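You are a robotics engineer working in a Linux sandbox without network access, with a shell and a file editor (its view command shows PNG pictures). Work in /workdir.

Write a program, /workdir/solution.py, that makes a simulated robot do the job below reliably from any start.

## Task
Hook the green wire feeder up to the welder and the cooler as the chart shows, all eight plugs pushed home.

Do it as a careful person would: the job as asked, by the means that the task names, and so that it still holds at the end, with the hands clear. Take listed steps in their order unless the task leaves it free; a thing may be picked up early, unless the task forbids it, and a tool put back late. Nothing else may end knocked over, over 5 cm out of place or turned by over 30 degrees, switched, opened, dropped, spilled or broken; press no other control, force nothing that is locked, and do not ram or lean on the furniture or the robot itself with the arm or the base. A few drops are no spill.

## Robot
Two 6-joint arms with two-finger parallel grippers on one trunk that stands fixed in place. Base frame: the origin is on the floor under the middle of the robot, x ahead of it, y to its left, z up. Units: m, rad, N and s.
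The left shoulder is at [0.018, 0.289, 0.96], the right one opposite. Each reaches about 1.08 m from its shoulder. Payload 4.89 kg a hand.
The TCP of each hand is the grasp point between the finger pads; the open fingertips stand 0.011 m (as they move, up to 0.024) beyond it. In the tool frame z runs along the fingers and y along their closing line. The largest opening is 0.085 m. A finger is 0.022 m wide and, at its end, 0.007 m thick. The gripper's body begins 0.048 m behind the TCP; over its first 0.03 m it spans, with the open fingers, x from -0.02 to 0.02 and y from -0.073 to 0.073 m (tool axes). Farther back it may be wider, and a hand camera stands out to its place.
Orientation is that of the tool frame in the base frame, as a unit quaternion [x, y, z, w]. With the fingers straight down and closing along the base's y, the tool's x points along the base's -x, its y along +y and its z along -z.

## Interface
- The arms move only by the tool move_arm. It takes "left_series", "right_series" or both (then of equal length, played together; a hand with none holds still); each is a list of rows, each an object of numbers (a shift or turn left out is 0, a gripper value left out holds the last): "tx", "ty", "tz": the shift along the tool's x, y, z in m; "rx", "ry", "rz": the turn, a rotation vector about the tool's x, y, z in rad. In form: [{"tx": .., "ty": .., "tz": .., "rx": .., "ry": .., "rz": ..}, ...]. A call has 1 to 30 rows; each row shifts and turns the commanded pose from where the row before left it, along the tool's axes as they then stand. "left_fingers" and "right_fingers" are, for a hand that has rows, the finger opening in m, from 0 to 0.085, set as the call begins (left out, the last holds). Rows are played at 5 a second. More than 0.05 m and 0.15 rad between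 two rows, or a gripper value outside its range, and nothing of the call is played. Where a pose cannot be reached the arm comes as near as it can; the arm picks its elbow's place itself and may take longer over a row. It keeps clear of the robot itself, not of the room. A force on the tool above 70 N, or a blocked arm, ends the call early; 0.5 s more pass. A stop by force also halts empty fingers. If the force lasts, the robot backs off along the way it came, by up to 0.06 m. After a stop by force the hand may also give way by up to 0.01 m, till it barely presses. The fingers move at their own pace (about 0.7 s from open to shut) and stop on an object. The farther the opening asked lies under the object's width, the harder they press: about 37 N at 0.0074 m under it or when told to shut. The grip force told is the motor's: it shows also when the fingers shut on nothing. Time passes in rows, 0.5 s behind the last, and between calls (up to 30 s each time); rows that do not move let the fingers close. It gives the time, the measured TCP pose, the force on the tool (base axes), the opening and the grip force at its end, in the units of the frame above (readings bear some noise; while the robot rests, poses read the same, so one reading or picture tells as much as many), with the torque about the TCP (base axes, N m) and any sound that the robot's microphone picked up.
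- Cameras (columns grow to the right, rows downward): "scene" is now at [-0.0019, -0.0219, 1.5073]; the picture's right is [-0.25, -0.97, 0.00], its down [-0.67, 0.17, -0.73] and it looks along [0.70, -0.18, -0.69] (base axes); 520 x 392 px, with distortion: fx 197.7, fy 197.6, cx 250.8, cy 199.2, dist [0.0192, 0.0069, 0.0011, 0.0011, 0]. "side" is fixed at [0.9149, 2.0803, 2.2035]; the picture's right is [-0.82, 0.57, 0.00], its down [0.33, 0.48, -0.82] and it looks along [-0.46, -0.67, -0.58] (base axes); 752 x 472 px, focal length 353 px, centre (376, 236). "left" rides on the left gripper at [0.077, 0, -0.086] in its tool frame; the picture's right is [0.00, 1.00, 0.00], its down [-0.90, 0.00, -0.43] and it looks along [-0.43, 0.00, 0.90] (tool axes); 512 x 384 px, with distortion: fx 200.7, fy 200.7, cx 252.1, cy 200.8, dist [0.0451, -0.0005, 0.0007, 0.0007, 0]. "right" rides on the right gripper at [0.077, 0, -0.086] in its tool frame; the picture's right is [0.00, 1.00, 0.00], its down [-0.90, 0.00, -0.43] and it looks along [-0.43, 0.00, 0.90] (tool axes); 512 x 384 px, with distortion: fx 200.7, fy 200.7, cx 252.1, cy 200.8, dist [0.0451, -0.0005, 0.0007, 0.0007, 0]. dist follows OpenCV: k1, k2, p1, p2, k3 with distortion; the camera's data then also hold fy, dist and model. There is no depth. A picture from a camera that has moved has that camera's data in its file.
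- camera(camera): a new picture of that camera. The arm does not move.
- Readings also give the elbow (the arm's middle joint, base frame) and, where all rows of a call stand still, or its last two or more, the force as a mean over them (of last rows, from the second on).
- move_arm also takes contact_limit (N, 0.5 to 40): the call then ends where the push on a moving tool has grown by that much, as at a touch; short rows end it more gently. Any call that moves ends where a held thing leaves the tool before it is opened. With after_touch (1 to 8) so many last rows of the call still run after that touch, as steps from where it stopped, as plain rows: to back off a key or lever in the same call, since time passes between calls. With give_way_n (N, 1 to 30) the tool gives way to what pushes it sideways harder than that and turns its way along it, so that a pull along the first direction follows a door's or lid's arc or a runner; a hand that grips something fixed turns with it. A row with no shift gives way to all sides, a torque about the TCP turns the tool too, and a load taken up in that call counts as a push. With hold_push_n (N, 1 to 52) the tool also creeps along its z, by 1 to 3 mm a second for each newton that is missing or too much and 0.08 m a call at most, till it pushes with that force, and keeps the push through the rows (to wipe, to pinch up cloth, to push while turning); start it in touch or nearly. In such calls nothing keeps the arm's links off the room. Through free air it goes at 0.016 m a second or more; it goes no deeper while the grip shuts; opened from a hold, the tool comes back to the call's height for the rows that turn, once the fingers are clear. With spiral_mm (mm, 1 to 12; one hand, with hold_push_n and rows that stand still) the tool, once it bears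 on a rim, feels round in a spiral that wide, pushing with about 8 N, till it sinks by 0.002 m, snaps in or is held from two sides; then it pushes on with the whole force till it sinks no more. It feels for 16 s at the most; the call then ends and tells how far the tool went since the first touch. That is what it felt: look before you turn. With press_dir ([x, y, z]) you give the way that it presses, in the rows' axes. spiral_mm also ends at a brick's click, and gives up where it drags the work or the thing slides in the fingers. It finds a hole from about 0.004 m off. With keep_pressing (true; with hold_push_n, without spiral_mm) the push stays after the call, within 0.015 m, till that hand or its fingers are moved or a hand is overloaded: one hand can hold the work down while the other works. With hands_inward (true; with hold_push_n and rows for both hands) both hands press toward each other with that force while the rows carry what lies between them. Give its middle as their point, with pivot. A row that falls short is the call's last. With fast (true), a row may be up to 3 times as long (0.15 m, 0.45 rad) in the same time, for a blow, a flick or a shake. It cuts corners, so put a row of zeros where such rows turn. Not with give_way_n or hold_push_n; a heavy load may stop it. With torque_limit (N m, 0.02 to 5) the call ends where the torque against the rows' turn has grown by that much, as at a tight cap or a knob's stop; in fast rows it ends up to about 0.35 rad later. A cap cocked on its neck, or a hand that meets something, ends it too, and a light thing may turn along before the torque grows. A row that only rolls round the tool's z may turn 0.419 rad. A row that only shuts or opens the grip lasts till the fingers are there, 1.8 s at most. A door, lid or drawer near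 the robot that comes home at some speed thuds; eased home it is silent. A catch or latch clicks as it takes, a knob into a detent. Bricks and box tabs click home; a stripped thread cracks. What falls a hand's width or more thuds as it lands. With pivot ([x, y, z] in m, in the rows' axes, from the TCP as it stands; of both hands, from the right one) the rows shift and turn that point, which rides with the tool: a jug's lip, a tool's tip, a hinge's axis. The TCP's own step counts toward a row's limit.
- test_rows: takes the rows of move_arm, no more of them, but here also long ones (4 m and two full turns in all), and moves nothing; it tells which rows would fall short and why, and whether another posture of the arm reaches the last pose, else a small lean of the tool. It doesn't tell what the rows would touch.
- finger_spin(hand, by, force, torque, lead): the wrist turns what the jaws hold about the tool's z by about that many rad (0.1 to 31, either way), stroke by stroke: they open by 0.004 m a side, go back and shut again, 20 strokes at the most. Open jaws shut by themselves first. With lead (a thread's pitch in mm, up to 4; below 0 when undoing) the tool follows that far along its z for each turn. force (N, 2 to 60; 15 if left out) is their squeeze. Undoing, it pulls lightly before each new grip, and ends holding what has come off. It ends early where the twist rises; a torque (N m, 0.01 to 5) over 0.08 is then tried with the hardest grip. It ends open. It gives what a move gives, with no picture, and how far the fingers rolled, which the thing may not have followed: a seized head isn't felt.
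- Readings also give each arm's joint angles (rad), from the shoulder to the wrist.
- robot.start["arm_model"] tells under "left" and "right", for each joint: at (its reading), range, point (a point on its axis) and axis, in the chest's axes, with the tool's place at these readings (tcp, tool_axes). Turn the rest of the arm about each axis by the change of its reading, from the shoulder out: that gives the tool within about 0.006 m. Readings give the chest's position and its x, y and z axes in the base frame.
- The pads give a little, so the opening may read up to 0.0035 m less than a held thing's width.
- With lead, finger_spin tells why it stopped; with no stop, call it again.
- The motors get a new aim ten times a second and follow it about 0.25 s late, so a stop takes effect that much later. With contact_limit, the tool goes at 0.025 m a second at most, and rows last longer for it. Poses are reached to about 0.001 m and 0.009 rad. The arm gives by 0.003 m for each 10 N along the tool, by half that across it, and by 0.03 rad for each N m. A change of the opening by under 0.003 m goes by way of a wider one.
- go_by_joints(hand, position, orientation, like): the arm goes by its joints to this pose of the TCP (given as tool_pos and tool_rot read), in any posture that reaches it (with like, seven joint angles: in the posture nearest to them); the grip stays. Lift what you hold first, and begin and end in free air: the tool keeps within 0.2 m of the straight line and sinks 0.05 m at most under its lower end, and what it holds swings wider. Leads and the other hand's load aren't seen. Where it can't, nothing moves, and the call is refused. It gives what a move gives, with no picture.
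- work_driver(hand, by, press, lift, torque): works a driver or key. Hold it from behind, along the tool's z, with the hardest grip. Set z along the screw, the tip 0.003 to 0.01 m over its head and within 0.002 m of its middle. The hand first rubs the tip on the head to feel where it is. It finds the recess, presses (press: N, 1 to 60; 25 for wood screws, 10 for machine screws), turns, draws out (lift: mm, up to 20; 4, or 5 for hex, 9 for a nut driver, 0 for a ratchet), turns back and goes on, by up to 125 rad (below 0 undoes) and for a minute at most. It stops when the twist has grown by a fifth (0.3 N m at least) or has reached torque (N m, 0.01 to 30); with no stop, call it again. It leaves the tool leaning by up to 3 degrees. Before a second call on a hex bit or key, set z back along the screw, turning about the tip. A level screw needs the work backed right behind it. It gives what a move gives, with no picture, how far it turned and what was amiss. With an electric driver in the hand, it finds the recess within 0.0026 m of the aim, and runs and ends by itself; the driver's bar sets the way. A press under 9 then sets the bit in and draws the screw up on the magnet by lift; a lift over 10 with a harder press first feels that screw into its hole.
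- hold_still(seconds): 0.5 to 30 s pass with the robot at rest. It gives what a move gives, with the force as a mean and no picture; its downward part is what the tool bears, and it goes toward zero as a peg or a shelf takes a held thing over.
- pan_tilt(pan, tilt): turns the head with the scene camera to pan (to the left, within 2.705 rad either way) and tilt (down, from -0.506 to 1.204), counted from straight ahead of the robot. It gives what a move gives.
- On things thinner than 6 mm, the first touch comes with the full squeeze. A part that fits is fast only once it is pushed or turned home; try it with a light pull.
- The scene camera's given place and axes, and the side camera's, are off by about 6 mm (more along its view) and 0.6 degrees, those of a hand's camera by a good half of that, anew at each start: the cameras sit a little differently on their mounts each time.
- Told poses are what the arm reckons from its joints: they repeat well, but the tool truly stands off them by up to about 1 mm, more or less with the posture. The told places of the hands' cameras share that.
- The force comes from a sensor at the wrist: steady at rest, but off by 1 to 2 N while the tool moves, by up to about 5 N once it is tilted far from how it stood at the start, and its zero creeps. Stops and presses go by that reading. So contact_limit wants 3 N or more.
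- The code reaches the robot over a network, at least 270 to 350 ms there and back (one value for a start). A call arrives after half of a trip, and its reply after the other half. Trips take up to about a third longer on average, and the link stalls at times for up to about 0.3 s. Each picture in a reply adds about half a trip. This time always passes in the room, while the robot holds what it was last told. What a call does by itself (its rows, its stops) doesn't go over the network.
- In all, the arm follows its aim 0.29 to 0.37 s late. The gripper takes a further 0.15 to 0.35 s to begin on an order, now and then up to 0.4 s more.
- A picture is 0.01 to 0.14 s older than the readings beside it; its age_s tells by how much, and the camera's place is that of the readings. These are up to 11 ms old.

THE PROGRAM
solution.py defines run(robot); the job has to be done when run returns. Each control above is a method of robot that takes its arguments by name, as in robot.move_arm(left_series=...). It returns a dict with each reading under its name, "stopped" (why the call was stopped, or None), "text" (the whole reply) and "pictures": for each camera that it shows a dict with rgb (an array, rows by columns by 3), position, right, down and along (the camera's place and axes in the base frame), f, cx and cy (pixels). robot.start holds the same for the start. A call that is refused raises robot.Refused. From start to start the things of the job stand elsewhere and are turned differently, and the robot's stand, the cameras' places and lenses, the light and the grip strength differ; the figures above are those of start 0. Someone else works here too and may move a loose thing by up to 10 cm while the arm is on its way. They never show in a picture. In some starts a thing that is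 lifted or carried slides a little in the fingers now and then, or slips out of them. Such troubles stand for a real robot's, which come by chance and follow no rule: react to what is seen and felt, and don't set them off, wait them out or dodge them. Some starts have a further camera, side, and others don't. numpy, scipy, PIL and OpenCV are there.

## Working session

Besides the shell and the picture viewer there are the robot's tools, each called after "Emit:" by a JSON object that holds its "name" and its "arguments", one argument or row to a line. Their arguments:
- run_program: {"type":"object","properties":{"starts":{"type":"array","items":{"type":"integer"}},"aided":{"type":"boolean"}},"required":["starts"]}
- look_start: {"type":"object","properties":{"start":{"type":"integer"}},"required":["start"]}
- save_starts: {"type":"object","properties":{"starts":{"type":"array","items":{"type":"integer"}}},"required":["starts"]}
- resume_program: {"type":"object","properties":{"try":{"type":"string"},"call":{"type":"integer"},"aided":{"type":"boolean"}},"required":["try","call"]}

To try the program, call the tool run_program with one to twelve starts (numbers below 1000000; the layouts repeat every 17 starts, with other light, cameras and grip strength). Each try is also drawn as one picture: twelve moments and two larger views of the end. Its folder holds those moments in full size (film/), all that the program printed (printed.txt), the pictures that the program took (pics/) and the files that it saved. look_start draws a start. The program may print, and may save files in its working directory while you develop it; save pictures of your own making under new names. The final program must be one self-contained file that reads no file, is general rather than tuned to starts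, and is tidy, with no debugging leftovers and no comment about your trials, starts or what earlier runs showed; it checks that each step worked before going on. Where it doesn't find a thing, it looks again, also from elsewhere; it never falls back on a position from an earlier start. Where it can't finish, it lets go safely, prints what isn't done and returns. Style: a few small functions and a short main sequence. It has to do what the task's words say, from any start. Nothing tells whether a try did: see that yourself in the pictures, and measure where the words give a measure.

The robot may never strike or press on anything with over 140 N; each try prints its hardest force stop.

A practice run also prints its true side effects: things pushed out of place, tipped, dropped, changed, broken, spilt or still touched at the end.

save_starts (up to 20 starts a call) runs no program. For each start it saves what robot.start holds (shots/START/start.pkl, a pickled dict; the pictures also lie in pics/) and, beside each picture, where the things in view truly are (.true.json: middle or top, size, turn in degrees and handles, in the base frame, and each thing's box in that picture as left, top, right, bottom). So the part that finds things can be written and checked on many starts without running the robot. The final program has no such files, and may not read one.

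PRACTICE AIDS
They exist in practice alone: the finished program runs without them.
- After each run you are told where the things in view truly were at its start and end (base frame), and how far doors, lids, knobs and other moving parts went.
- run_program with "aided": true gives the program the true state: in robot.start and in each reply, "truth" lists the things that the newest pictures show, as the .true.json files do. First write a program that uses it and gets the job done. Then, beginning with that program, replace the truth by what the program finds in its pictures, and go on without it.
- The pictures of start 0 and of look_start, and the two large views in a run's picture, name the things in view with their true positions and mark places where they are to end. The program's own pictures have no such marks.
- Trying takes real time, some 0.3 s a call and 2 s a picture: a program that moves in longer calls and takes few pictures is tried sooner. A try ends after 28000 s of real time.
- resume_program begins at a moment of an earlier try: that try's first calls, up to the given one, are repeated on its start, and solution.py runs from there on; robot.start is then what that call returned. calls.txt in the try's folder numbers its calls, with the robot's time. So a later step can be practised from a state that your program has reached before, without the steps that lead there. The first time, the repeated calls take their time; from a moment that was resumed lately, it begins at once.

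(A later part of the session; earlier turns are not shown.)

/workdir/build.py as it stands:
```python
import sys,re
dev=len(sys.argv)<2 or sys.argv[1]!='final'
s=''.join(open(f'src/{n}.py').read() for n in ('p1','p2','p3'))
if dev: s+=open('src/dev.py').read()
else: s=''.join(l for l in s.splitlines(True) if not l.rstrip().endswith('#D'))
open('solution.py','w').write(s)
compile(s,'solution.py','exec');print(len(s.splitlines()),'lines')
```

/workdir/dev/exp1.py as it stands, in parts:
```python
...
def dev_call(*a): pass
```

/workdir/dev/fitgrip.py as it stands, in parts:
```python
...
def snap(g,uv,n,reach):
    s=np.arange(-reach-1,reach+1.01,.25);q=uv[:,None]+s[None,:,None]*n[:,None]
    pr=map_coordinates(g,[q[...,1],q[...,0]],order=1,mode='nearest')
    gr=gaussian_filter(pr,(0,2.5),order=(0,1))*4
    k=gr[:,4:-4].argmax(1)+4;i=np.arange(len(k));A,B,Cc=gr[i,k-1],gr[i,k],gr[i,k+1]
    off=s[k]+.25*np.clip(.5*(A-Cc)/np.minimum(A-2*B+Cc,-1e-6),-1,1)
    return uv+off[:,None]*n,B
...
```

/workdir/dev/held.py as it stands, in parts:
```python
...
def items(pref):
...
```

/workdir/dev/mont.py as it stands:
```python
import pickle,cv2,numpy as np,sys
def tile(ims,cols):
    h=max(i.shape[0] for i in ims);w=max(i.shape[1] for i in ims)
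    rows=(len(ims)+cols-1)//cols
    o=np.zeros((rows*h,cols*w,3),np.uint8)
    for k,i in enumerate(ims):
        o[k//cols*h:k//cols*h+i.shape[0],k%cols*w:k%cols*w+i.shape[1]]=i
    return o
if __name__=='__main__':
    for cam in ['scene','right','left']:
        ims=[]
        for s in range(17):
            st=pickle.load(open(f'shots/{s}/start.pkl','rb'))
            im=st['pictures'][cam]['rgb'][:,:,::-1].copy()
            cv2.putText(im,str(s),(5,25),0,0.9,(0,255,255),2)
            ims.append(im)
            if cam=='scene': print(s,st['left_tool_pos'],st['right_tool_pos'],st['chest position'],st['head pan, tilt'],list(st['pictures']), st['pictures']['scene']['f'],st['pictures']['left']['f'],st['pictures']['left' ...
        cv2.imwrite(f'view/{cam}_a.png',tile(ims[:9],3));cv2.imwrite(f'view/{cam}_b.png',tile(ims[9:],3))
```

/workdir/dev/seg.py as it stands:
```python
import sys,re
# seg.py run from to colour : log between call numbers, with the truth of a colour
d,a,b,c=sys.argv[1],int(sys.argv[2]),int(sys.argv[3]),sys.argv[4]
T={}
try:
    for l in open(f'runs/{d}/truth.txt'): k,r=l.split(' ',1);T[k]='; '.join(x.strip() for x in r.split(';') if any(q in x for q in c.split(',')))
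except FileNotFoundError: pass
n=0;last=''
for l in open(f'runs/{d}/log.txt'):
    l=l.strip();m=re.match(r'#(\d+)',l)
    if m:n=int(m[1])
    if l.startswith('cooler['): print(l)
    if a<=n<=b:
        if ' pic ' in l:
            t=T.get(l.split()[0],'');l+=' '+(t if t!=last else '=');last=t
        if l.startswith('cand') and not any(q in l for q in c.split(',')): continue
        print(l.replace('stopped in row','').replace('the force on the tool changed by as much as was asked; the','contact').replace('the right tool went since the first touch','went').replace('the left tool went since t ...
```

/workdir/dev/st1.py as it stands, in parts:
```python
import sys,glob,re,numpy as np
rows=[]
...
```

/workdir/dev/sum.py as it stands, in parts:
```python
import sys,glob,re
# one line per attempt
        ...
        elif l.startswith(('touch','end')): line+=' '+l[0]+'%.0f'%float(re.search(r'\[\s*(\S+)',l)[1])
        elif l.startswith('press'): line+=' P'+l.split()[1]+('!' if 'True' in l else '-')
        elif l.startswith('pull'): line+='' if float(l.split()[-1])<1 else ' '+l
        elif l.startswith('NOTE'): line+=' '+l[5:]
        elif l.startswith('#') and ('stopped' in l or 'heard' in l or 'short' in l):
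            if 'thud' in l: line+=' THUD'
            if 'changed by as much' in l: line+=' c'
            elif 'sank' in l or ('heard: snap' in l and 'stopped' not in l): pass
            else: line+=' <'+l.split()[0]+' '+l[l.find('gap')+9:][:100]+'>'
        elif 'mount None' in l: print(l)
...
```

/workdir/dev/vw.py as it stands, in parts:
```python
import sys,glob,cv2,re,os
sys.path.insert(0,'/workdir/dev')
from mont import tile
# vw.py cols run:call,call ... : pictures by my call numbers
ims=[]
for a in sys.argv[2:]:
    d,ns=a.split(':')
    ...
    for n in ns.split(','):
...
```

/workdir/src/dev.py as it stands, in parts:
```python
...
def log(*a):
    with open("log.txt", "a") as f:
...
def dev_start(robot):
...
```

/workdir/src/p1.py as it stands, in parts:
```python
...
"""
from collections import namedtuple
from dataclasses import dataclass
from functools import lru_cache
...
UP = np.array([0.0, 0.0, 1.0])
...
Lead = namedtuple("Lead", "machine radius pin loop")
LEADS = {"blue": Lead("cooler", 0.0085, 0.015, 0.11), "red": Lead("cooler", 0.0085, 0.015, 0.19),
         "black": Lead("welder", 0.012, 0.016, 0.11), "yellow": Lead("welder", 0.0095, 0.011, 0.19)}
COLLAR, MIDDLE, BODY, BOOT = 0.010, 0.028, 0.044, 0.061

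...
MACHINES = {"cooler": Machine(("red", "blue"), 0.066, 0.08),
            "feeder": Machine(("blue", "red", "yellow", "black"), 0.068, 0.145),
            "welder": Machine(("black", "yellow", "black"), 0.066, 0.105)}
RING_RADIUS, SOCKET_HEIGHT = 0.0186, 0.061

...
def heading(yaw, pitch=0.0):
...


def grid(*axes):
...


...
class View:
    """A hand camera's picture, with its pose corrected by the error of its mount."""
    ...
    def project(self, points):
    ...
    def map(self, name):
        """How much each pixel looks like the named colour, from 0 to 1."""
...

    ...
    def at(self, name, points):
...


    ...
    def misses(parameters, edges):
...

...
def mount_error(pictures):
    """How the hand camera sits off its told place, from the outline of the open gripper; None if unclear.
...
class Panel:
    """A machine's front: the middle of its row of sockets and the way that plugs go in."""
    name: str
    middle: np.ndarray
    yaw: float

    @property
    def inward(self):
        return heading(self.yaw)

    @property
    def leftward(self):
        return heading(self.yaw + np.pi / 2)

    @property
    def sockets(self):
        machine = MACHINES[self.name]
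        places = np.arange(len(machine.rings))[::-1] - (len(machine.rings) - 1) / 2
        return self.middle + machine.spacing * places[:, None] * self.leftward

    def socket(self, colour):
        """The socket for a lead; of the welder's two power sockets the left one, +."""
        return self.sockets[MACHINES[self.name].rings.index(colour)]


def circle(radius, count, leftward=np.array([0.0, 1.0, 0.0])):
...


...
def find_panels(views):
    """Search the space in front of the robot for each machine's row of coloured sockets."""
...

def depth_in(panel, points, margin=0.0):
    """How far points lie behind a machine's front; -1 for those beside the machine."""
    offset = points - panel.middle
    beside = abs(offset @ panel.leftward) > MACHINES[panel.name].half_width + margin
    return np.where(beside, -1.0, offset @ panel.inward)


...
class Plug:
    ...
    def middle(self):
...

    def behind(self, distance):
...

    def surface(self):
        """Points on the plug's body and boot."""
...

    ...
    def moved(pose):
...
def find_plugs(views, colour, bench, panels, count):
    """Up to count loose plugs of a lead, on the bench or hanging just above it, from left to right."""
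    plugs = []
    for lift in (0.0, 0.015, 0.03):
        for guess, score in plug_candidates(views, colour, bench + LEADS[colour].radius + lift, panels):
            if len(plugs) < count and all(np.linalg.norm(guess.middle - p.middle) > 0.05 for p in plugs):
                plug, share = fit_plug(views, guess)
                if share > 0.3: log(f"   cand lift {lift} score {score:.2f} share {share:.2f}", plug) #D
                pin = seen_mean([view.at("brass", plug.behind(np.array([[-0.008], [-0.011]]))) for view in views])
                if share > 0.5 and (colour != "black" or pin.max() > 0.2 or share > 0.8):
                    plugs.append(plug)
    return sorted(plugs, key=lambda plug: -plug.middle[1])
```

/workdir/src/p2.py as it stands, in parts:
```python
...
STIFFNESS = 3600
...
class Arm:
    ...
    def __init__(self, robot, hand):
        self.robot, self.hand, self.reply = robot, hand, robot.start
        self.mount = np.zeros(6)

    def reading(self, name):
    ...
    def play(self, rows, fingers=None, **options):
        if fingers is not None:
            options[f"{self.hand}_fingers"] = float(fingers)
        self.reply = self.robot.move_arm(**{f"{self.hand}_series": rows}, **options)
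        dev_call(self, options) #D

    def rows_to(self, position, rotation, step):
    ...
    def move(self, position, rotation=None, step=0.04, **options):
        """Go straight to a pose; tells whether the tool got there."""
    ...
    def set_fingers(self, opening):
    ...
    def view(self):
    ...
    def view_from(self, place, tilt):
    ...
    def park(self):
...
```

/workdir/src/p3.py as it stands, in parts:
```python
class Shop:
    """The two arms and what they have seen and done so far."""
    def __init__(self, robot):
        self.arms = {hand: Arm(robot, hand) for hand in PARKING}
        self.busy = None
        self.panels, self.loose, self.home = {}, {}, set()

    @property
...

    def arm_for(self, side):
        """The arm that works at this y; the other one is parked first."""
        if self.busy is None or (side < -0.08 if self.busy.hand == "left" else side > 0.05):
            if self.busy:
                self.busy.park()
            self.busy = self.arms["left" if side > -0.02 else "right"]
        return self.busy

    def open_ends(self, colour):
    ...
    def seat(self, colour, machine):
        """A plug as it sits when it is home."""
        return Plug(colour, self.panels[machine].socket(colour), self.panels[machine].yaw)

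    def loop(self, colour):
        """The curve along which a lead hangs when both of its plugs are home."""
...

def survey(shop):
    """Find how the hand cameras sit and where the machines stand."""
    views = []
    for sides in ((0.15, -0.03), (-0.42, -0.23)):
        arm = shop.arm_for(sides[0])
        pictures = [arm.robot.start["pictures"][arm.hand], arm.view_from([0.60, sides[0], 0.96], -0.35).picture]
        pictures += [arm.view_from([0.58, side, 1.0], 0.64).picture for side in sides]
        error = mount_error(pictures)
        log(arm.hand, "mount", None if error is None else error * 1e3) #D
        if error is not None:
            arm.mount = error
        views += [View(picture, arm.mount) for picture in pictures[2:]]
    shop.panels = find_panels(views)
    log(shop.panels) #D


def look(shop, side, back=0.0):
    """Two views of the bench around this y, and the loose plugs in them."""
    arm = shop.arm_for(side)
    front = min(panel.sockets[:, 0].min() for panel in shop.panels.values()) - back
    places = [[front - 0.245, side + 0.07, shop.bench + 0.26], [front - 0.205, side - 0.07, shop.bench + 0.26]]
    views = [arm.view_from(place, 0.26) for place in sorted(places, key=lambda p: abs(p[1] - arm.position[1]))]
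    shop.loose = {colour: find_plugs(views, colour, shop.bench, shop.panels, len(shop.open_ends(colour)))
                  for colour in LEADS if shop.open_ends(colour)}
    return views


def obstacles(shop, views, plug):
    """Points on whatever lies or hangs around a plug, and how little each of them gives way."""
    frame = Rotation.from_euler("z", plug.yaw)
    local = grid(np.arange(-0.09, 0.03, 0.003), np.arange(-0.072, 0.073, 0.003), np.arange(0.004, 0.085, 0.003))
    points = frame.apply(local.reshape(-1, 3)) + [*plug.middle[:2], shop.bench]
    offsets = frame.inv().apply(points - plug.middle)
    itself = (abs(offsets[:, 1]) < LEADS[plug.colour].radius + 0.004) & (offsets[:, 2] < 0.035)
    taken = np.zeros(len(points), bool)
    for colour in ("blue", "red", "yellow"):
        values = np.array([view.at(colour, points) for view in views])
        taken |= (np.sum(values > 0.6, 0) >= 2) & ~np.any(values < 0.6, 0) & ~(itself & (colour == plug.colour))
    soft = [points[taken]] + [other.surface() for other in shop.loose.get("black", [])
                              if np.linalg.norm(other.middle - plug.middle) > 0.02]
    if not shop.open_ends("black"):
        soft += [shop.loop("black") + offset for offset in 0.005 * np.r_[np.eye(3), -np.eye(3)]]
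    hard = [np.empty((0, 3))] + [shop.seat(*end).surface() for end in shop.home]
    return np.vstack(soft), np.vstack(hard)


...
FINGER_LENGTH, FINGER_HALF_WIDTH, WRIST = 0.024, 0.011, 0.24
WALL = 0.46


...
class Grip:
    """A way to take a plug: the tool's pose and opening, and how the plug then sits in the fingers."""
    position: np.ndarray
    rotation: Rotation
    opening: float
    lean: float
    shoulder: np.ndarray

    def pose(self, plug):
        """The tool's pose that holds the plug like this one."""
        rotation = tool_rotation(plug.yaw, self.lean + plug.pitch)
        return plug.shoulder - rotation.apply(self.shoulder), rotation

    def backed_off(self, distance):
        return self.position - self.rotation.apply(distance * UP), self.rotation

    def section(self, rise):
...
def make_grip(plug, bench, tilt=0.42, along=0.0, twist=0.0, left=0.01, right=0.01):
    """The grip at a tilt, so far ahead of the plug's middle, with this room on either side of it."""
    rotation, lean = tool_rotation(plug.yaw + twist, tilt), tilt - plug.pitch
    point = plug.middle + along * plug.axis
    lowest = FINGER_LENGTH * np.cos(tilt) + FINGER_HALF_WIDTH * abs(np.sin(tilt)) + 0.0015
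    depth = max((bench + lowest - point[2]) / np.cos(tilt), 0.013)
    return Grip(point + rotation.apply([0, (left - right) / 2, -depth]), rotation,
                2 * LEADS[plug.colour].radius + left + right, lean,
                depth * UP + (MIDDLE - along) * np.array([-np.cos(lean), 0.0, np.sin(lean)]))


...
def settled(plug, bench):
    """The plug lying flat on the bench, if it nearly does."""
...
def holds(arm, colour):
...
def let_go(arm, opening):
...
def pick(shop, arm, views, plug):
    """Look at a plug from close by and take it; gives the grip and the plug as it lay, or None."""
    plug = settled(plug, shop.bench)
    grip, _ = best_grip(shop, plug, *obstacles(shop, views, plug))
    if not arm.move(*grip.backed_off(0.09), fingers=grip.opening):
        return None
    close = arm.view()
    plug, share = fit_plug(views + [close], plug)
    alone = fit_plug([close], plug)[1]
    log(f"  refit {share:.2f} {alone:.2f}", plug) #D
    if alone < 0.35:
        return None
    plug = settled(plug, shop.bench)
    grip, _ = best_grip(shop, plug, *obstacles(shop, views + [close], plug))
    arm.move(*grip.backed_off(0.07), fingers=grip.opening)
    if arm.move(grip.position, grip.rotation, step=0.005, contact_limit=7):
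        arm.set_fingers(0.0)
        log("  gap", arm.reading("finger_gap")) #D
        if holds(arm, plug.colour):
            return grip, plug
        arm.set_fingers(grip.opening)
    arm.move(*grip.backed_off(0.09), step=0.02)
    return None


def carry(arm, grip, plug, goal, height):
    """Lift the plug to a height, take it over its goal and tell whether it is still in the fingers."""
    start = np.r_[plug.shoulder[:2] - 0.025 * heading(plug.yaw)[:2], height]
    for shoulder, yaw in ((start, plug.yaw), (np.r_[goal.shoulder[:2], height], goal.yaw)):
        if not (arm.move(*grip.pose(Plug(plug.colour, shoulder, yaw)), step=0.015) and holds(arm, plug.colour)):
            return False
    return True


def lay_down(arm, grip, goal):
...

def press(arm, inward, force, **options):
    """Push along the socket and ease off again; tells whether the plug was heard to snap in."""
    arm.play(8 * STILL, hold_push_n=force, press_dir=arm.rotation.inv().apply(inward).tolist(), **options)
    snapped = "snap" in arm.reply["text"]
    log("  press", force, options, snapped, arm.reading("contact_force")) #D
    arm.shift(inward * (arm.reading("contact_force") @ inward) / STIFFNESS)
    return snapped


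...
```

View /workdir/view/a.png

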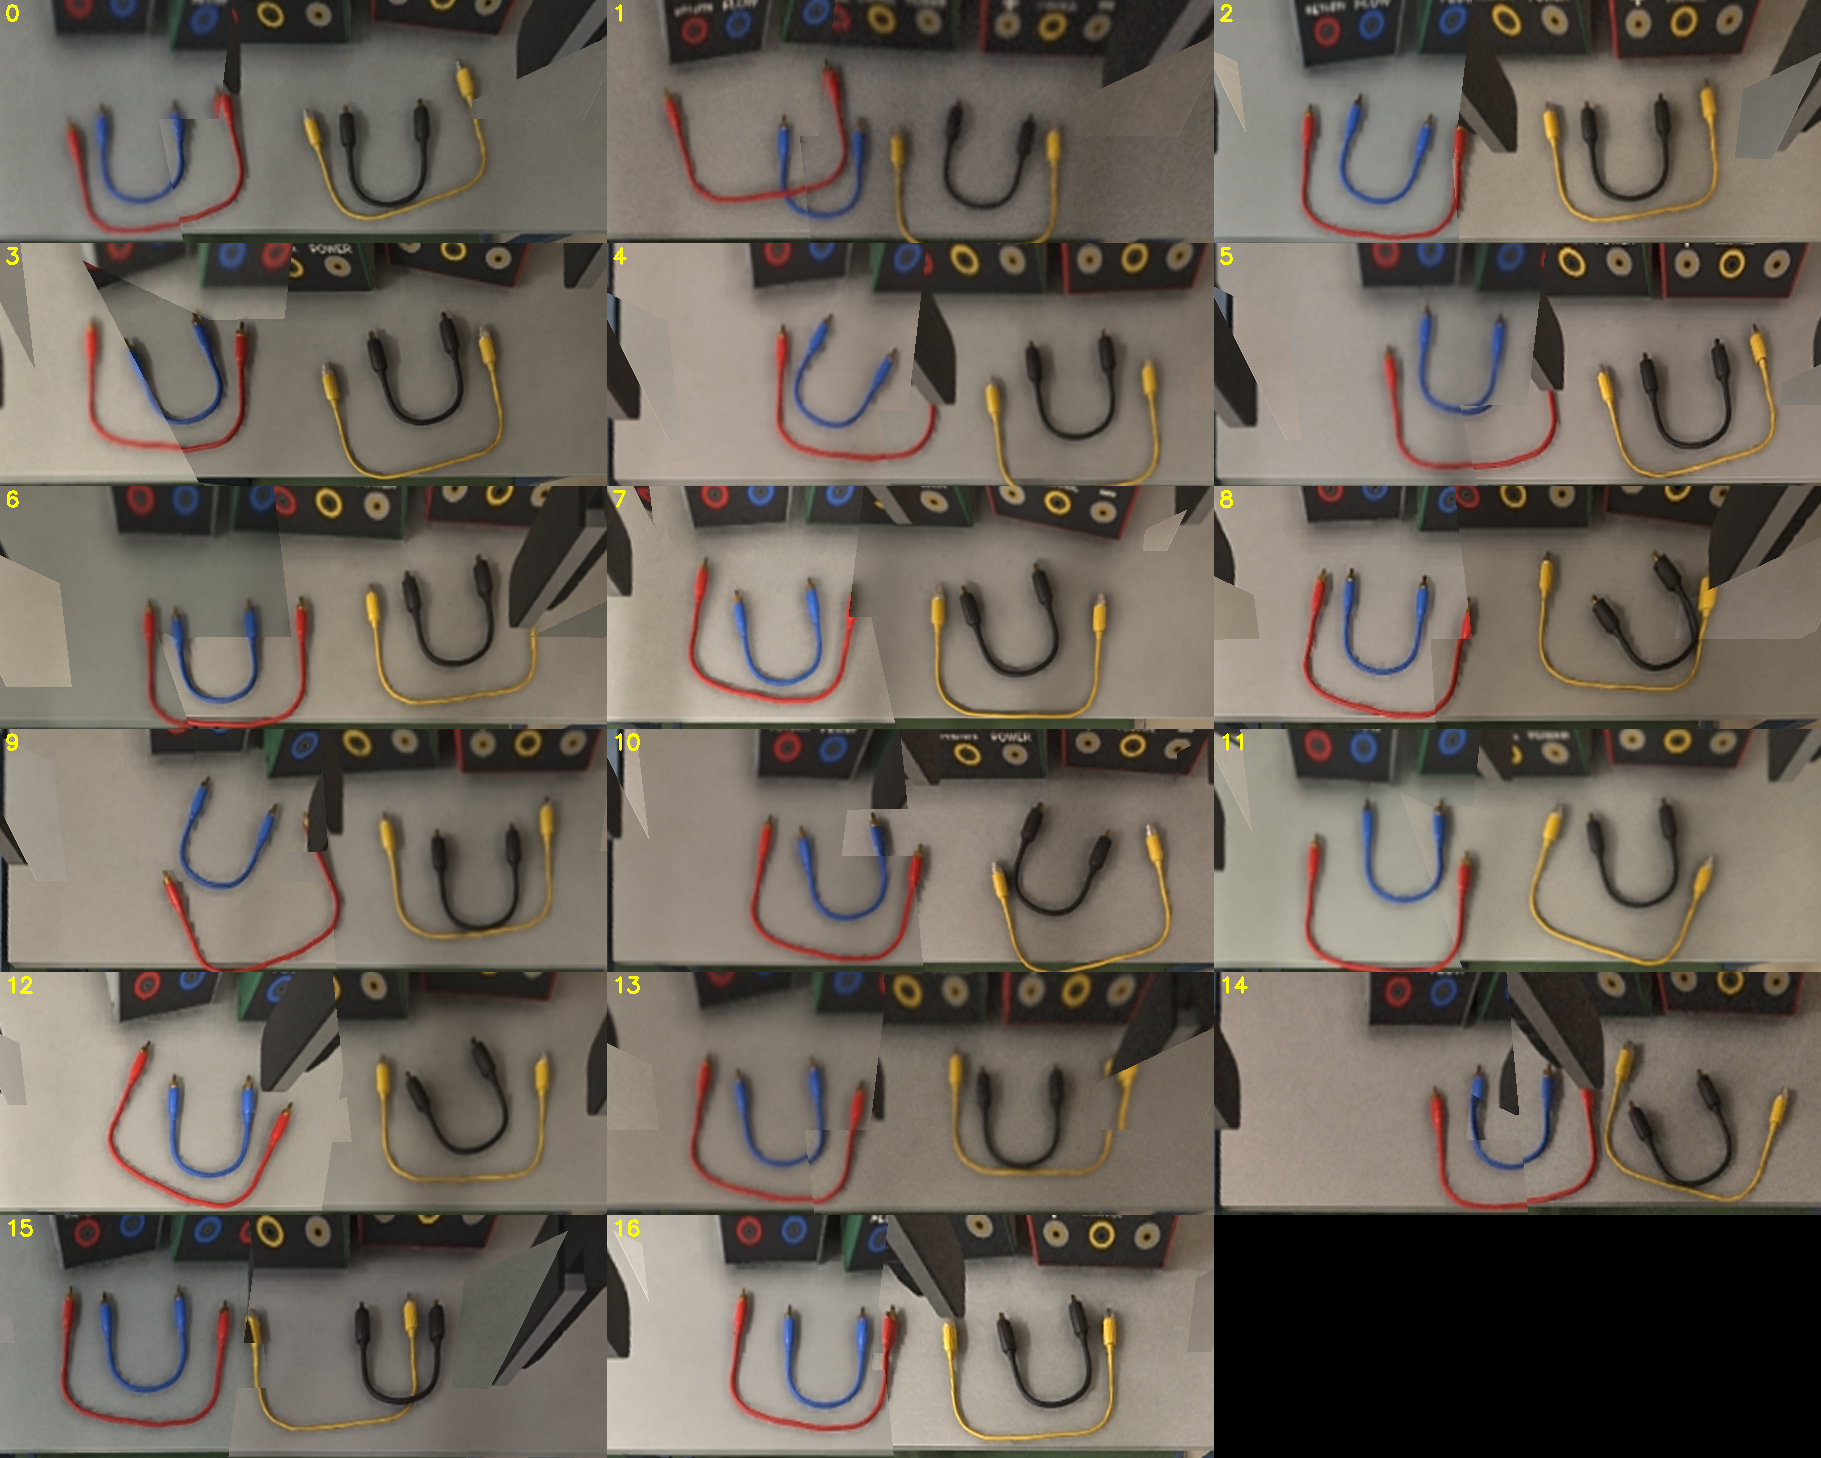

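```bash
cd /workdir && python dev/seg.py 010_start15 138 150 black,yellow;python dev/seg.py 010_start15 238 266 yellow | grep -v cand; python dev/vw.py 3 010_start15:119,139,143,240,244,262
```

```text
cooler[0.8950 0.1365 0.8024 yaw 11.5] feeder[0.8925 -0.1038 0.8017 yaw -0.3] welder[0.9279 -0.3700 0.8015 yaw -0.8]
#139 pic right black [0.871, -0.206, 0.801] -1 -1; black [0.792, -0.37, 0.757] -41 13; yellow [0.793, -0.138, 0.749] -9 0; yellow [0.824, -0.348, 0.749] 4 0
#141 pic right =
cand lift 0.0 score 0.75 share 0.78 black[0.7894 -0.3688 0.7572 yaw -38 pitch -13]
cand lift 0.0 score 0.85 share 0.83 yellow[0.7907 -0.1373 0.7481 yaw -9 pitch -5]
cand lift 0.0 score 0.83 share 0.67 yellow[0.8196 -0.3460 0.7529 yaw 5 pitch -2]
grip (0.34, 0.006, -0.22, 0.004, 0.01) risk 7.0 plain 21.0 soft 862
#143 pic right =
refit 0.78 0.83 black[0.7897 -0.3689 0.7565 yaw -39 pitch -13]
grip (0.34, 0.006, -0.22, 0.004, 0.01) risk 6.9 plain 21.8 soft 863
#145 t=332.3 right [0.7868, -0.369, 0.7822] F [-0.3 -0.1  1.3] gap 0.038  14 (right hand): contact []
JOB black ['welder'] 2 334.3
#148 pic right black [0.871, -0.206, 0.801] -1 -1; black [0.792, -0.37, 0.757] -41 13; yellow [0.793, -0.138, 0.749] -9 0; yellow [0.824, -0.347, 0.75] 5 -1
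#150 pic right =
cand lift 0.0 score 0.75 share 0.81 black[0.7898 -0.3689 0.7569 yaw -39 pitch -12]
cand lift 0.0 score 0.85 share 0.81 yellow[0.7891 -0.1385 0.7511 yaw -3 pitch -6]
cand lift 0.0 score 0.83 share 0.83 yellow[0.8195 -0.3459 0.7528 yaw 7 pitch 6]
grip (0.34, 0.006, -0.22, 0.004, 0.01) risk 7.5 plain 22.4 soft 890
cooler[0.8950 0.1365 0.8024 yaw 11.5] feeder[0.8925 -0.1038 0.8017 yaw -0.3] welder[0.9279 -0.3700 0.8015 yaw -0.8]
#240 pic right yellow [0.87, -0.137, 0.801] 0 -1; yellow [0.83, -0.346, 0.749] 7 0
#242 pic right =
grip (0.42, 0.006, 0.0, 0.01, 0.01) risk 0.1 plain 0.8 soft 216
#244 pic right =
refit 0.70 0.89 yellow[0.8282 -0.3451 0.7501 yaw 4 pitch 0]
grip (0.42, 0.006, 0.0, 0.01, 0.01) risk 0.0 plain 0.5 soft 216
#246 t=556.5 right [0.8213, -0.3445, 0.7751] F [-0.9  0.  -0.4] gap 0.039  16 (right hand): contact []
JOB yellow ['welder'] 5 558.7
#249 pic right yellow [0.87, -0.137, 0.801] 0 -1; yellow [0.83, -0.347, 0.749] 8 0
#251 pic right =
grip (0.42, 0.006, 0.0, 0.01, 0.01) risk 0.2 plain 0.9 soft 216
#253 pic right =
refit 0.72 0.67 yellow[0.8287 -0.3459 0.7495 yaw 6 pitch -1]
grip (0.42, 0.006, 0.0, 0.01, 0.01) risk 0.1 plain 0.7 soft 216
#255 t=577.2 right [0.8224, -0.3462, 0.775] F [-0.7 -0.6 -1.1] gap 0.039  16 (right hand): contact []
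JOB yellow ['welder'] 6 579.4
#258 pic right =
#260 pic right =
grip (0.42, 0.006, 0.0, 0.01, 0.004) risk 0.0 plain 1.1 soft 216
#262 pic right =
refit 0.67 0.83 yellow[0.8282 -0.3472 0.7488 yaw 2 pitch -1]
grip (0.42, 0.0, 0.0, 0.01, 0.004) risk 0.3 plain 1.1 soft 216
gap 0.019
```

View /workdir/view/a.png

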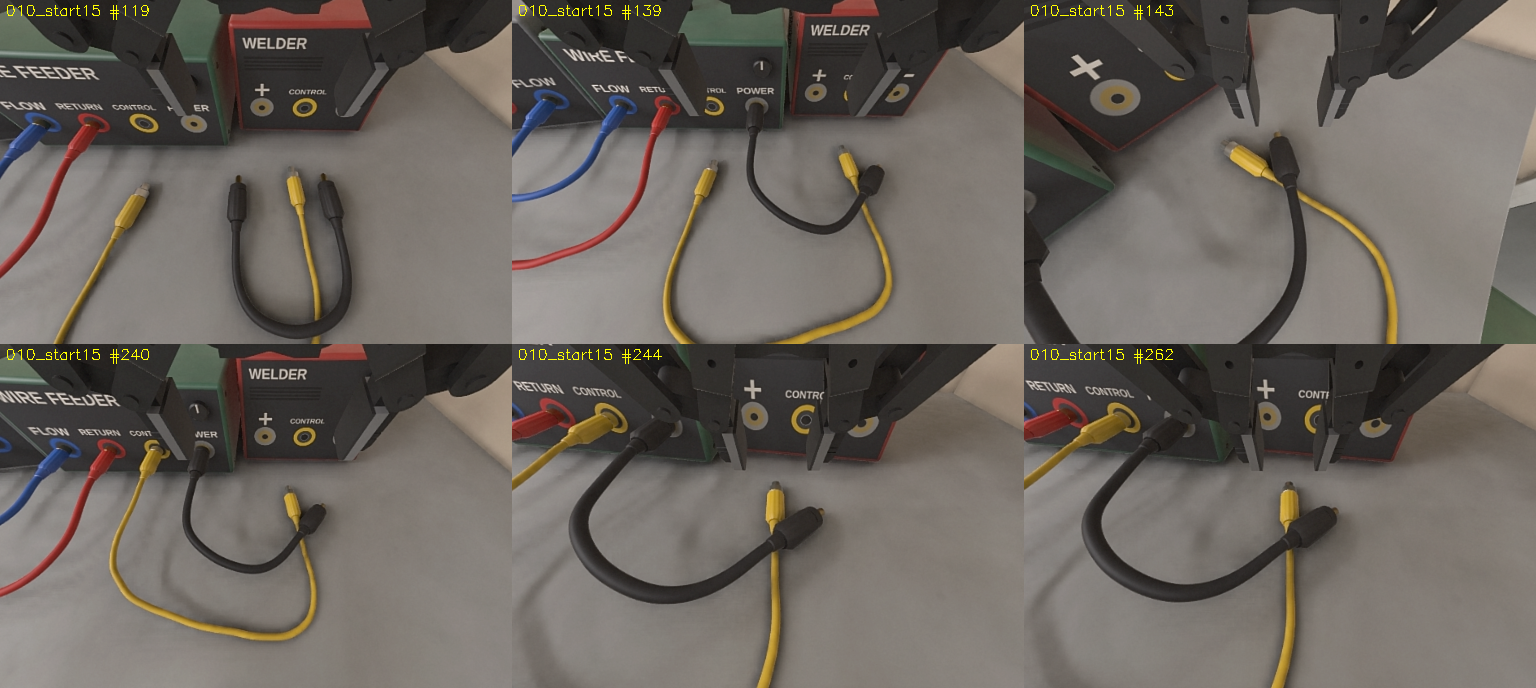

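```bash
cd /workdir && cp -r src src_v1 && python - <<'E'
import re
p=open('src/p1.py').read()
p=p.replace('"black": Lead("welder", 0.012, 0.016, 0.11)','"black": Lead("welder", 0.0123, 0.016, 0.11)')
p=p.replace("RING_RADIUS, SOCKET_HEIGHT = 0.0186, 0.061","RING_RADIUS, SOCKET_HEIGHT = 0.0186, 0.062")
p=p.replace('''COLLAR, MIDDLE, BODY, BOOT''','''PAIRS = (("blue", "red"), ("black", "yellow"))
COLLAR, MIDDLE, BODY, BOOT''',1)
p=p.replace('''def depth_in(panel''','''def socket_offset(view, seat):
    """How far to the side of a seat its socket shows above the held plug; None if no socket is there."""
    side = heading(seat.yaw + np.pi / 2)
    shifts = grid(np.arange(-0.008, 0.0081, 0.00025), np.arange(-0.005, 0.0051, 0.0005)).reshape(-1, 2)
    radii = np.arange(0.002, 0.021, 0.0005)[:, None]
    angles = np.arcsin(np.minimum(0.008 / radii, 1)) * np.linspace(-1, 1, 11)
    arcs = np.stack([radii * np.sin(angles), radii * np.cos(angles)], -1)
    shades = view.at("shade", seat.shoulder + (shifts[:, None, None] + arcs) @ [side, UP])
    unround = np.nan_to_num(shades.var(-1).mean(-1) / (shades.var((-1, -2)) + 1e-9), nan=1.0)
    log(f"  aim {shifts[unround.argmin()] * 1e3} {unround.min():.2f}") #D
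    return shifts[unround.argmin(), 0] * side if unround.min() < 0.25 else None


def depth_in(panel''')
p+='''

def lies_under(view, plugs, upper):
    """Whether another lead lies across the one with these two plugs: it then cuts its colour in two."""
    own = view.map(plugs[0].colour) > 0.4
    other = cv2.dilate(np.uint8(view.map(upper) > 0.4), np.ones((3, 3))) > 0
    pixels = view.project(np.array([plug.behind(BODY) for plug in plugs]))

    def joined(mask):
        first, last = map_coordinates(cv2.connectedComponents(np.uint8(mask))[1], pixels.T[::-1], order=0)
        return first == last != 0

    log("  joined", joined(own | other), joined(own & ~other)) #D
    return joined(own | other) and not joined(own & ~other)
'''
open('src/p1.py','w').write(p)

p=open('src/p2.py').read()
p=p.replace('''        self.mount = np.zeros(6)
''','''        self.mount, self.latched = np.zeros(6), False
''')
p=p.replace('''        dev_call(self, options) #D
''','''        for sound in re.findall(r"\\b(snap|pop)\\b", self.reply["text"]):
            self.latched = sound == "snap"
        dev_call(self, options) #D
''')
open('src/p2.py','w').write(p)
p=open('src/p1.py').read().replace("from collections import namedtuple","import re\nfrom collections import Counter, namedtuple").replace("import dataclass","import dataclass, replace");open('src/p1.py','w').write(p)
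E
grep -h "heard" runs/01*/calls.txt | head -3; grep -rh "heard" runs/0*/log.txt | sed "s/.*\[\('.*\)\]/\1/" | sed 's/[-0-9.]//g' | sort | uniq -c | sort -rn | head
```

```text
     54 'heard: snap'
     24 'the right tool went since the first touch: [, , ]', 'heard: snap'
      5 'the left tool went since the first touch: [, , ]', 'heard: snap'
      5 'heard: pop'
```

```bash
cd /workdir && python - <<'E'
p=open('src/p3.py').read()
def sub(a,b,new):
    global p
    i=p.index(a);j=p.index(b,i) if b else len(p)
    p=p[:i]+new+p[j:]
p=p.replace('''        self.panels, self.loose, self.home = {}, {}, set()
''','''        self.panels, self.loose, self.home, self.misses = {}, {}, set(), Counter()
''')
p=p.replace('''        return Plug(colour, self.panels[machine].socket(colour), self.panels[machine].yaw)
''','''        panel = self.panels[machine]
        return Plug(colour, np.r_[panel.socket(colour)[:2], self.bench + SOCKET_HEIGHT], panel.yaw)

    def nearest_end(self, plug):
        return min(self.open_ends(plug.colour),
                   key=lambda machine: abs(self.seat(plug.colour, machine).middle[1] - plug.middle[1]))

    def other_plugs(self, plug):
        return [p for plugs in self.loose.values() for p in plugs if np.linalg.norm(p.middle - plug.middle) > 0.015]
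''')
p=p.replace('''    def arm_for(self''','''    @property
    def front(self):
        return min(panel.sockets[:, 0].min() for panel in self.panels.values())

    def arm_for(self''')
sub('def survey','def obstacles','''def survey(shop):
    """Find how the hand cameras sit and where the machines stand; tells whether all three were found."""
    for shift in (0.0, 0.05, -0.05):
        views = []
        for sides in np.array([[0.15, -0.03], [-0.42, -0.23]]) + shift:
            arm = shop.arm_for(sides[0])
            pictures = [arm.robot.start["pictures"][arm.hand], arm.view_from([0.60, sides[0], 0.96], -0.35).picture]
            pictures += [arm.view_from([0.58 - abs(shift), side, 1.0], 0.64).picture for side in sides]
            error = mount_error(pictures)
            log(arm.hand, "mount", None if error is None else error * 1e3) #D
            arm.mount = arm.mount if error is None else error
            views += [View(picture, arm.mount) for picture in pictures[2:]]
        shop.panels.update(find_panels(views))
        log(shop.panels) #D
        if len(shop.panels) == len(MACHINES):
            return True
    return False


def look(shop, colour):
    """Two views of the bench where a lead belongs, from other places after each miss; notes the loose plugs."""
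    sides = [shop.seat(colour, end).middle[1] for end in shop.open_ends(colour) or ("feeder", LEADS[colour].machine)]
    side = 0.7 * sides[0] + 0.3 * sides[-1]
    arm = shop.arm_for(side)
    ahead, aside = ((0.0, 0.0), (-0.03, 0.04), (0.03, -0.04), (-0.07, -0.08), (0.0, 0.1))[shop.misses[colour] % 5]
    places = np.array([[-0.245, 0.07, 0.26], [-0.205, -0.07, 0.26]]) + [shop.front + ahead, side + aside, shop.bench]
    views = [arm.view_from(place, 0.26) for place in sorted(places, key=lambda p: abs(p[1] - arm.position[1]))]
    shop.loose = {colour: find_plugs(views, colour, shop.bench, shop.panels, len(shop.open_ends(colour)))
                  for colour in LEADS}
    return views


def upper_first(shop, inner, outer):
    """The order for a pair of leads: the inner one first, unless the outer one lies across it."""
    if len(shop.open_ends(inner)) == 2:
        look(shop, inner)
        plugs = shop.loose[inner]
        if len(plugs) == 2:
            place = (plugs[0].middle + plugs[1].middle) / 2 + [-0.13, 0.0, 0.26]
            if lies_under(shop.busy.view_from(place, 0.0), plugs, outer):
                log("NOTE outer first") #D
                return outer, inner
    return inner, outer


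def check_seats(shop, pair):
    """Look the finished ends of a pair of leads over, and reopen those where no plug shows."""
    views = look(shop, pair[0])
    for colour, machine in [end for end in shop.home if end[0] in pair]:
        seat = shop.seat(colour, machine)
        if colour == "black":
            covered = [1 - view.at("brass", seat.shoulder + circle(0.007, 8)).mean() for view in views]
        else:
            covered = [view.at(colour, seat.behind(np.array([[0.02], [0.03], [0.04]]))).mean() for view in views]
        log("  check", colour, machine, np.array(covered)) #D
        if np.fmax(*covered) < 0.5:
            log("NOTE reopened", colour, machine) #D
            shop.home.remove((colour, machine))


''')
p=p.replace('''[other.surface() for other in shop.loose.get("black", [])
                              if np.linalg.norm(other.middle - plug.middle) > 0.02]''','''[other.surface() for other in shop.other_plugs(plug) if other.colour == "black"]''')
p=p.replace('''    lean: float
    shoulder: np.ndarray
''','''    lean: float
    reach: float
    depth: float
''')
p=p.replace("return plug.shoulder - rotation.apply(self.shoulder), rotation","return plug.behind(self.reach) - rotation.apply(self.depth * UP), rotation")
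p=p.replace('''2 * LEADS[plug.colour].radius + left + right, lean,
                depth * UP + (MIDDLE - along) * np.array([-np.cos(lean), 0.0, np.sin(lean)]))''','''2 * LEADS[plug.colour].radius + left + right, lean, MIDDLE - along, depth)''')
p=p.replace("abs(np.sin(tilt)) + 0.0015","abs(np.sin(tilt)) + 0.002")
sub('    if arm.move(grip.position, grip.rotation, step=0.005, contact_limit=7):','def carry','''    arm.move(grip.position, grip.rotation, step=0.005, contact_limit=7)
    short = (grip.position - arm.position) @ grip.rotation.apply(UP)
    log(f"  short {short * 1e3:.1f} depth {grip.depth * 1e3:.1f}") #D
    if short < 0.003 or grip.depth + short < FINGER_LENGTH:
        arm.set_fingers(0.0)
        log("  gap", arm.reading("finger_gap")) #D
        if holds(arm, plug.colour):
            return replace(grip, depth=grip.depth + short), plug
        arm.set_fingers(grip.opening)
    arm.move(*grip.backed_off(0.09), step=0.02)
    return None


''')
sub('def press',None,'''def push(arm, position, inward):
    """Push the held plug toward its seat, harder if it has gone in; tells whether it was heard to snap."""
    arm.latched = False
    for force in (28, 40):
        arm.move(position + (0.004 + force / STIFFNESS) * inward, step=0.0012, contact_limit=force)
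        log("  press", force, arm.latched, (arm.position - position) * 1e3, arm.reading("contact_force")) #D
        arm.shift(inward * (arm.reading("contact_force") @ inward) / STIFFNESS)
        if arm.latched or (position - arm.position) @ inward > 0.008:
            break
    return arm.latched


def holds_fast(arm, inward):
    """Try the plug with a light pull."""
    seat = arm.position
    arm.shift(-0.002 * inward)
    gave = (seat - arm.position) @ inward
    log(f"  pull {arm.reading('contact_force') @ inward:.1f} gave {gave * 1e3:.1f}") #D
    arm.shift(0.002 * inward)
    return arm.latched and gave < 0.0014


def push_home(arm, grip, seat):
    """From above its socket, aim the held plug and bring it home; tells whether it is."""
    inward = seat.axis
    position, rotation = grip.pose(seat)
    run_up = (LEADS[seat.colour].pin + RUN_UP) * inward
    offset = socket_offset(arm.view(), seat) if arm.move(position - run_up, rotation, step=0.008) else None
    if offset is None:
        return False
    for rise in (0.0005, 0.0035, -0.0025):
        aim = position + offset + rise * UP
        arm.move(aim - run_up + 0.004 * inward, rotation, step=0.004)
        if push(arm, aim, inward) and holds_fast(arm, inward):
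            return True
        arm.shift(inward * ((aim - run_up - arm.position) @ inward), step=0.003)
        if not holds(arm, seat.colour):
            break
    return False


def plug_in(shop, views, plug, machine):
    """Take a plug and put it in its socket, or else back on the bench; tells whether it is home."""
    seat = shop.seat(plug.colour, machine)
    arm = shop.arm_for((plug.middle[1] + seat.middle[1]) / 2)
    taken = pick(shop, arm, views, plug)
    if taken:
        grip, plug = taken
        before = replace(seat, shoulder=seat.behind(LEADS[plug.colour].pin + RUN_UP))
        if carry(arm, grip, plug, before, seat.shoulder[2] + 0.025) and push_home(arm, grip, seat):
            shop.home.add((plug.colour, machine))
            let_go(arm, grip.opening + 0.008)
            return True
        lay_down(arm, grip, plug)
    return False


def under_loop(shop, colour, plug):
    """How far a plug's grip lies inside the loop of a lead (negative: outside)."""
    outline = (1000 * shop.loop(colour)[:, :2]).astype(np.float32)
    return cv2.pointPolygonTest(outline, tuple(1000 * plug.behind(MIDDLE + 0.015)[:2]), True) / 1000


def in_the_way(shop, colour, covered):
    """Another lead's plug that would end up under this lead's loop, or that has hindered a grip."""
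    own = shop.loose[colour]
    for plug in (plug for other, plugs in shop.loose.items() if other not in (colour, covered) for plug in plugs):
        crowds = shop.misses[colour] % 2 and any(np.linalg.norm(plug.middle - p.middle) < 0.05 for p in own)
        if crowds or len(own) == 2 and under_loop(shop, colour, plug) > -0.036:
            return plug
    return None


def move_aside(shop, views, plug):
    """Lay a plug on the nearest free place in front of its own socket; tells whether it was moved."""
    machine = shop.nearest_end(plug)
    seat = shop.seat(plug.colour, machine)
    outward = shop.panels[machine].leftward * np.sign(seat.middle[1] - shop.loop(plug.colour)[:, 1].mean())
    places = [settled(replace(seat, shoulder=seat.behind(back) + out * outward - SOCKET_HEIGHT * UP), shop.bench)
              for back in np.arange(0.05, 0.18, 0.02) for out in (0.0, 0.025, 0.05)]
    free = [place for place in places
            if all(np.linalg.norm(place.middle - p.middle) > 0.045 for p in shop.other_plugs(plug))]
    goal = min(free, key=lambda place: np.linalg.norm(place.middle - plug.middle), default=plug)
    log("  in the way", plug, "goal", goal) #D
    if np.linalg.norm(goal.middle - plug.middle) < 0.015:
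        return False
    arm = shop.arm_for((plug.middle[1] + goal.middle[1]) / 2)
    taken = pick(shop, arm, views, plug)
    if taken:
        carry(arm, *taken, goal, shop.bench + 0.045)
        lay_down(arm, taken[0], goal)
    return True


def next_end(shop, colour, partner):
    """The plug to take next and its machine. Of two, the feeder's, unless that one is awkward or has failed."""
    plugs = shop.loose[colour]
    if len(plugs) == 1:
        return plugs[0], shop.nearest_end(plugs[0])
    ends = sorted(shop.open_ends(colour), key=lambda machine: -shop.seat(colour, machine).middle[1])
    choices = sorted(zip(plugs, ends), key=lambda choice: choice[1] != "feeder")
    if not shop.open_ends(partner):
        choices.sort(key=lambda choice: -min(under_loop(shop, partner, choice[0]), 0.04))
    elif len(shop.loose[partner]) == 2:
        left, right = (plug.middle[1] for plug in shop.loose[partner])
        choices.sort(key=lambda choice: right < choice[0].middle[1] < left)
    return choices[shop.misses[colour] // 2 % 2]


def connect(shop, colour, partner):
    """Work on a lead until both of its plugs are home, or put it off after a few misses."""
    covered = partner if (partner, colour) in PAIRS else None
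    limit, moves = shop.misses[colour] + 3, 0
    while shop.open_ends(colour) and shop.misses[colour] < limit:
        log("JOB", colour, shop.open_ends(colour), shop.misses[colour], shop.busy.reply["clock"]) #D
        views = look(shop, colour)
        other = in_the_way(shop, colour, covered)
        if other and moves < 3 and move_aside(shop, views, other):
            moves += 1
        elif not (shop.loose[colour] and plug_in(shop, views, *next_end(shop, colour, partner))):
            shop.misses[colour] += 1


def hook_up(shop):
    for _ in range(3):
        for pair in PAIRS:
            if any(map(shop.open_ends, pair)):
                first, second = upper_first(shop, *pair)
                connect(shop, first, second)
                connect(shop, second, first)
        for pair in PAIRS[::-1]:
            check_seats(shop, pair)
        if not any(map(shop.open_ends, LEADS)):
            return


def run(robot):
    dev_start(robot) #D
    shop = Shop(robot)
    try:
        if survey(shop):
            hook_up(shop)
    except robot.Refused as refusal:
        print("A move was refused:", refusal)
        let_go(shop.busy, 0.04)
    shop.busy.park()
    undone = [f"{colour} plug at the {machine}" for colour in LEADS for machine in shop.open_ends(colour)]
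    print("Not done: " + ", ".join(undone) if undone else "All eight plugs are home.")
''')
p=p.replace("WALL = 0.46\n","WALL, RUN_UP = 0.46, 0.012\n")
open('src/p3.py','w').write(p)
p=open('src/p1.py').read()
p=p.replace("    for lift in (0.0, 0.015, 0.03):\n","    for lift in (0.0, 0.015, 0.03) if count else ():\n")
open('src/p1.py','w').write(p)
s=open('dev/sum.py').read()
s=s.replace("""elif l.startswith('press'): line+=' P'+l.split()[1]+('!' if 'True' in l else '-')""","""elif l.startswith('press'):
            v=[float(x) for x in re.search(r'\\[(.*?)\\]',l)[1].split()]; line+=' P'+l.split()[1]+('!' if 'True' in l else '-')+'(%.0f,%.1f)'%(v[0],v[2])
        elif l.startswith('aim'):
            v=re.search(r'\\[(.*?)\\] (\\S+)',l); line+=' a%.1f'%float(v[1].split()[0])+('' if float(v[2])<.15 else '?'+v[2])
        elif l.startswith('short'): line+='' if abs(float(l.split()[1]))<2 else ' short'+l.split()[1]
        elif l.startswith('check'):
            v=np.array(l[l.find('[')+1:-1].split(),float); line+='' if v.min()>.7 else ' '+l
        elif l.startswith('joined'): line+='' if l=='joined True True' else ' '+l""").replace("import sys,glob,re","import sys,glob,re,numpy as np").replace("line+=' c'","pass")
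open('dev/sum.py','w').write(s)
E
python build.py
```

```text
950 lines
```

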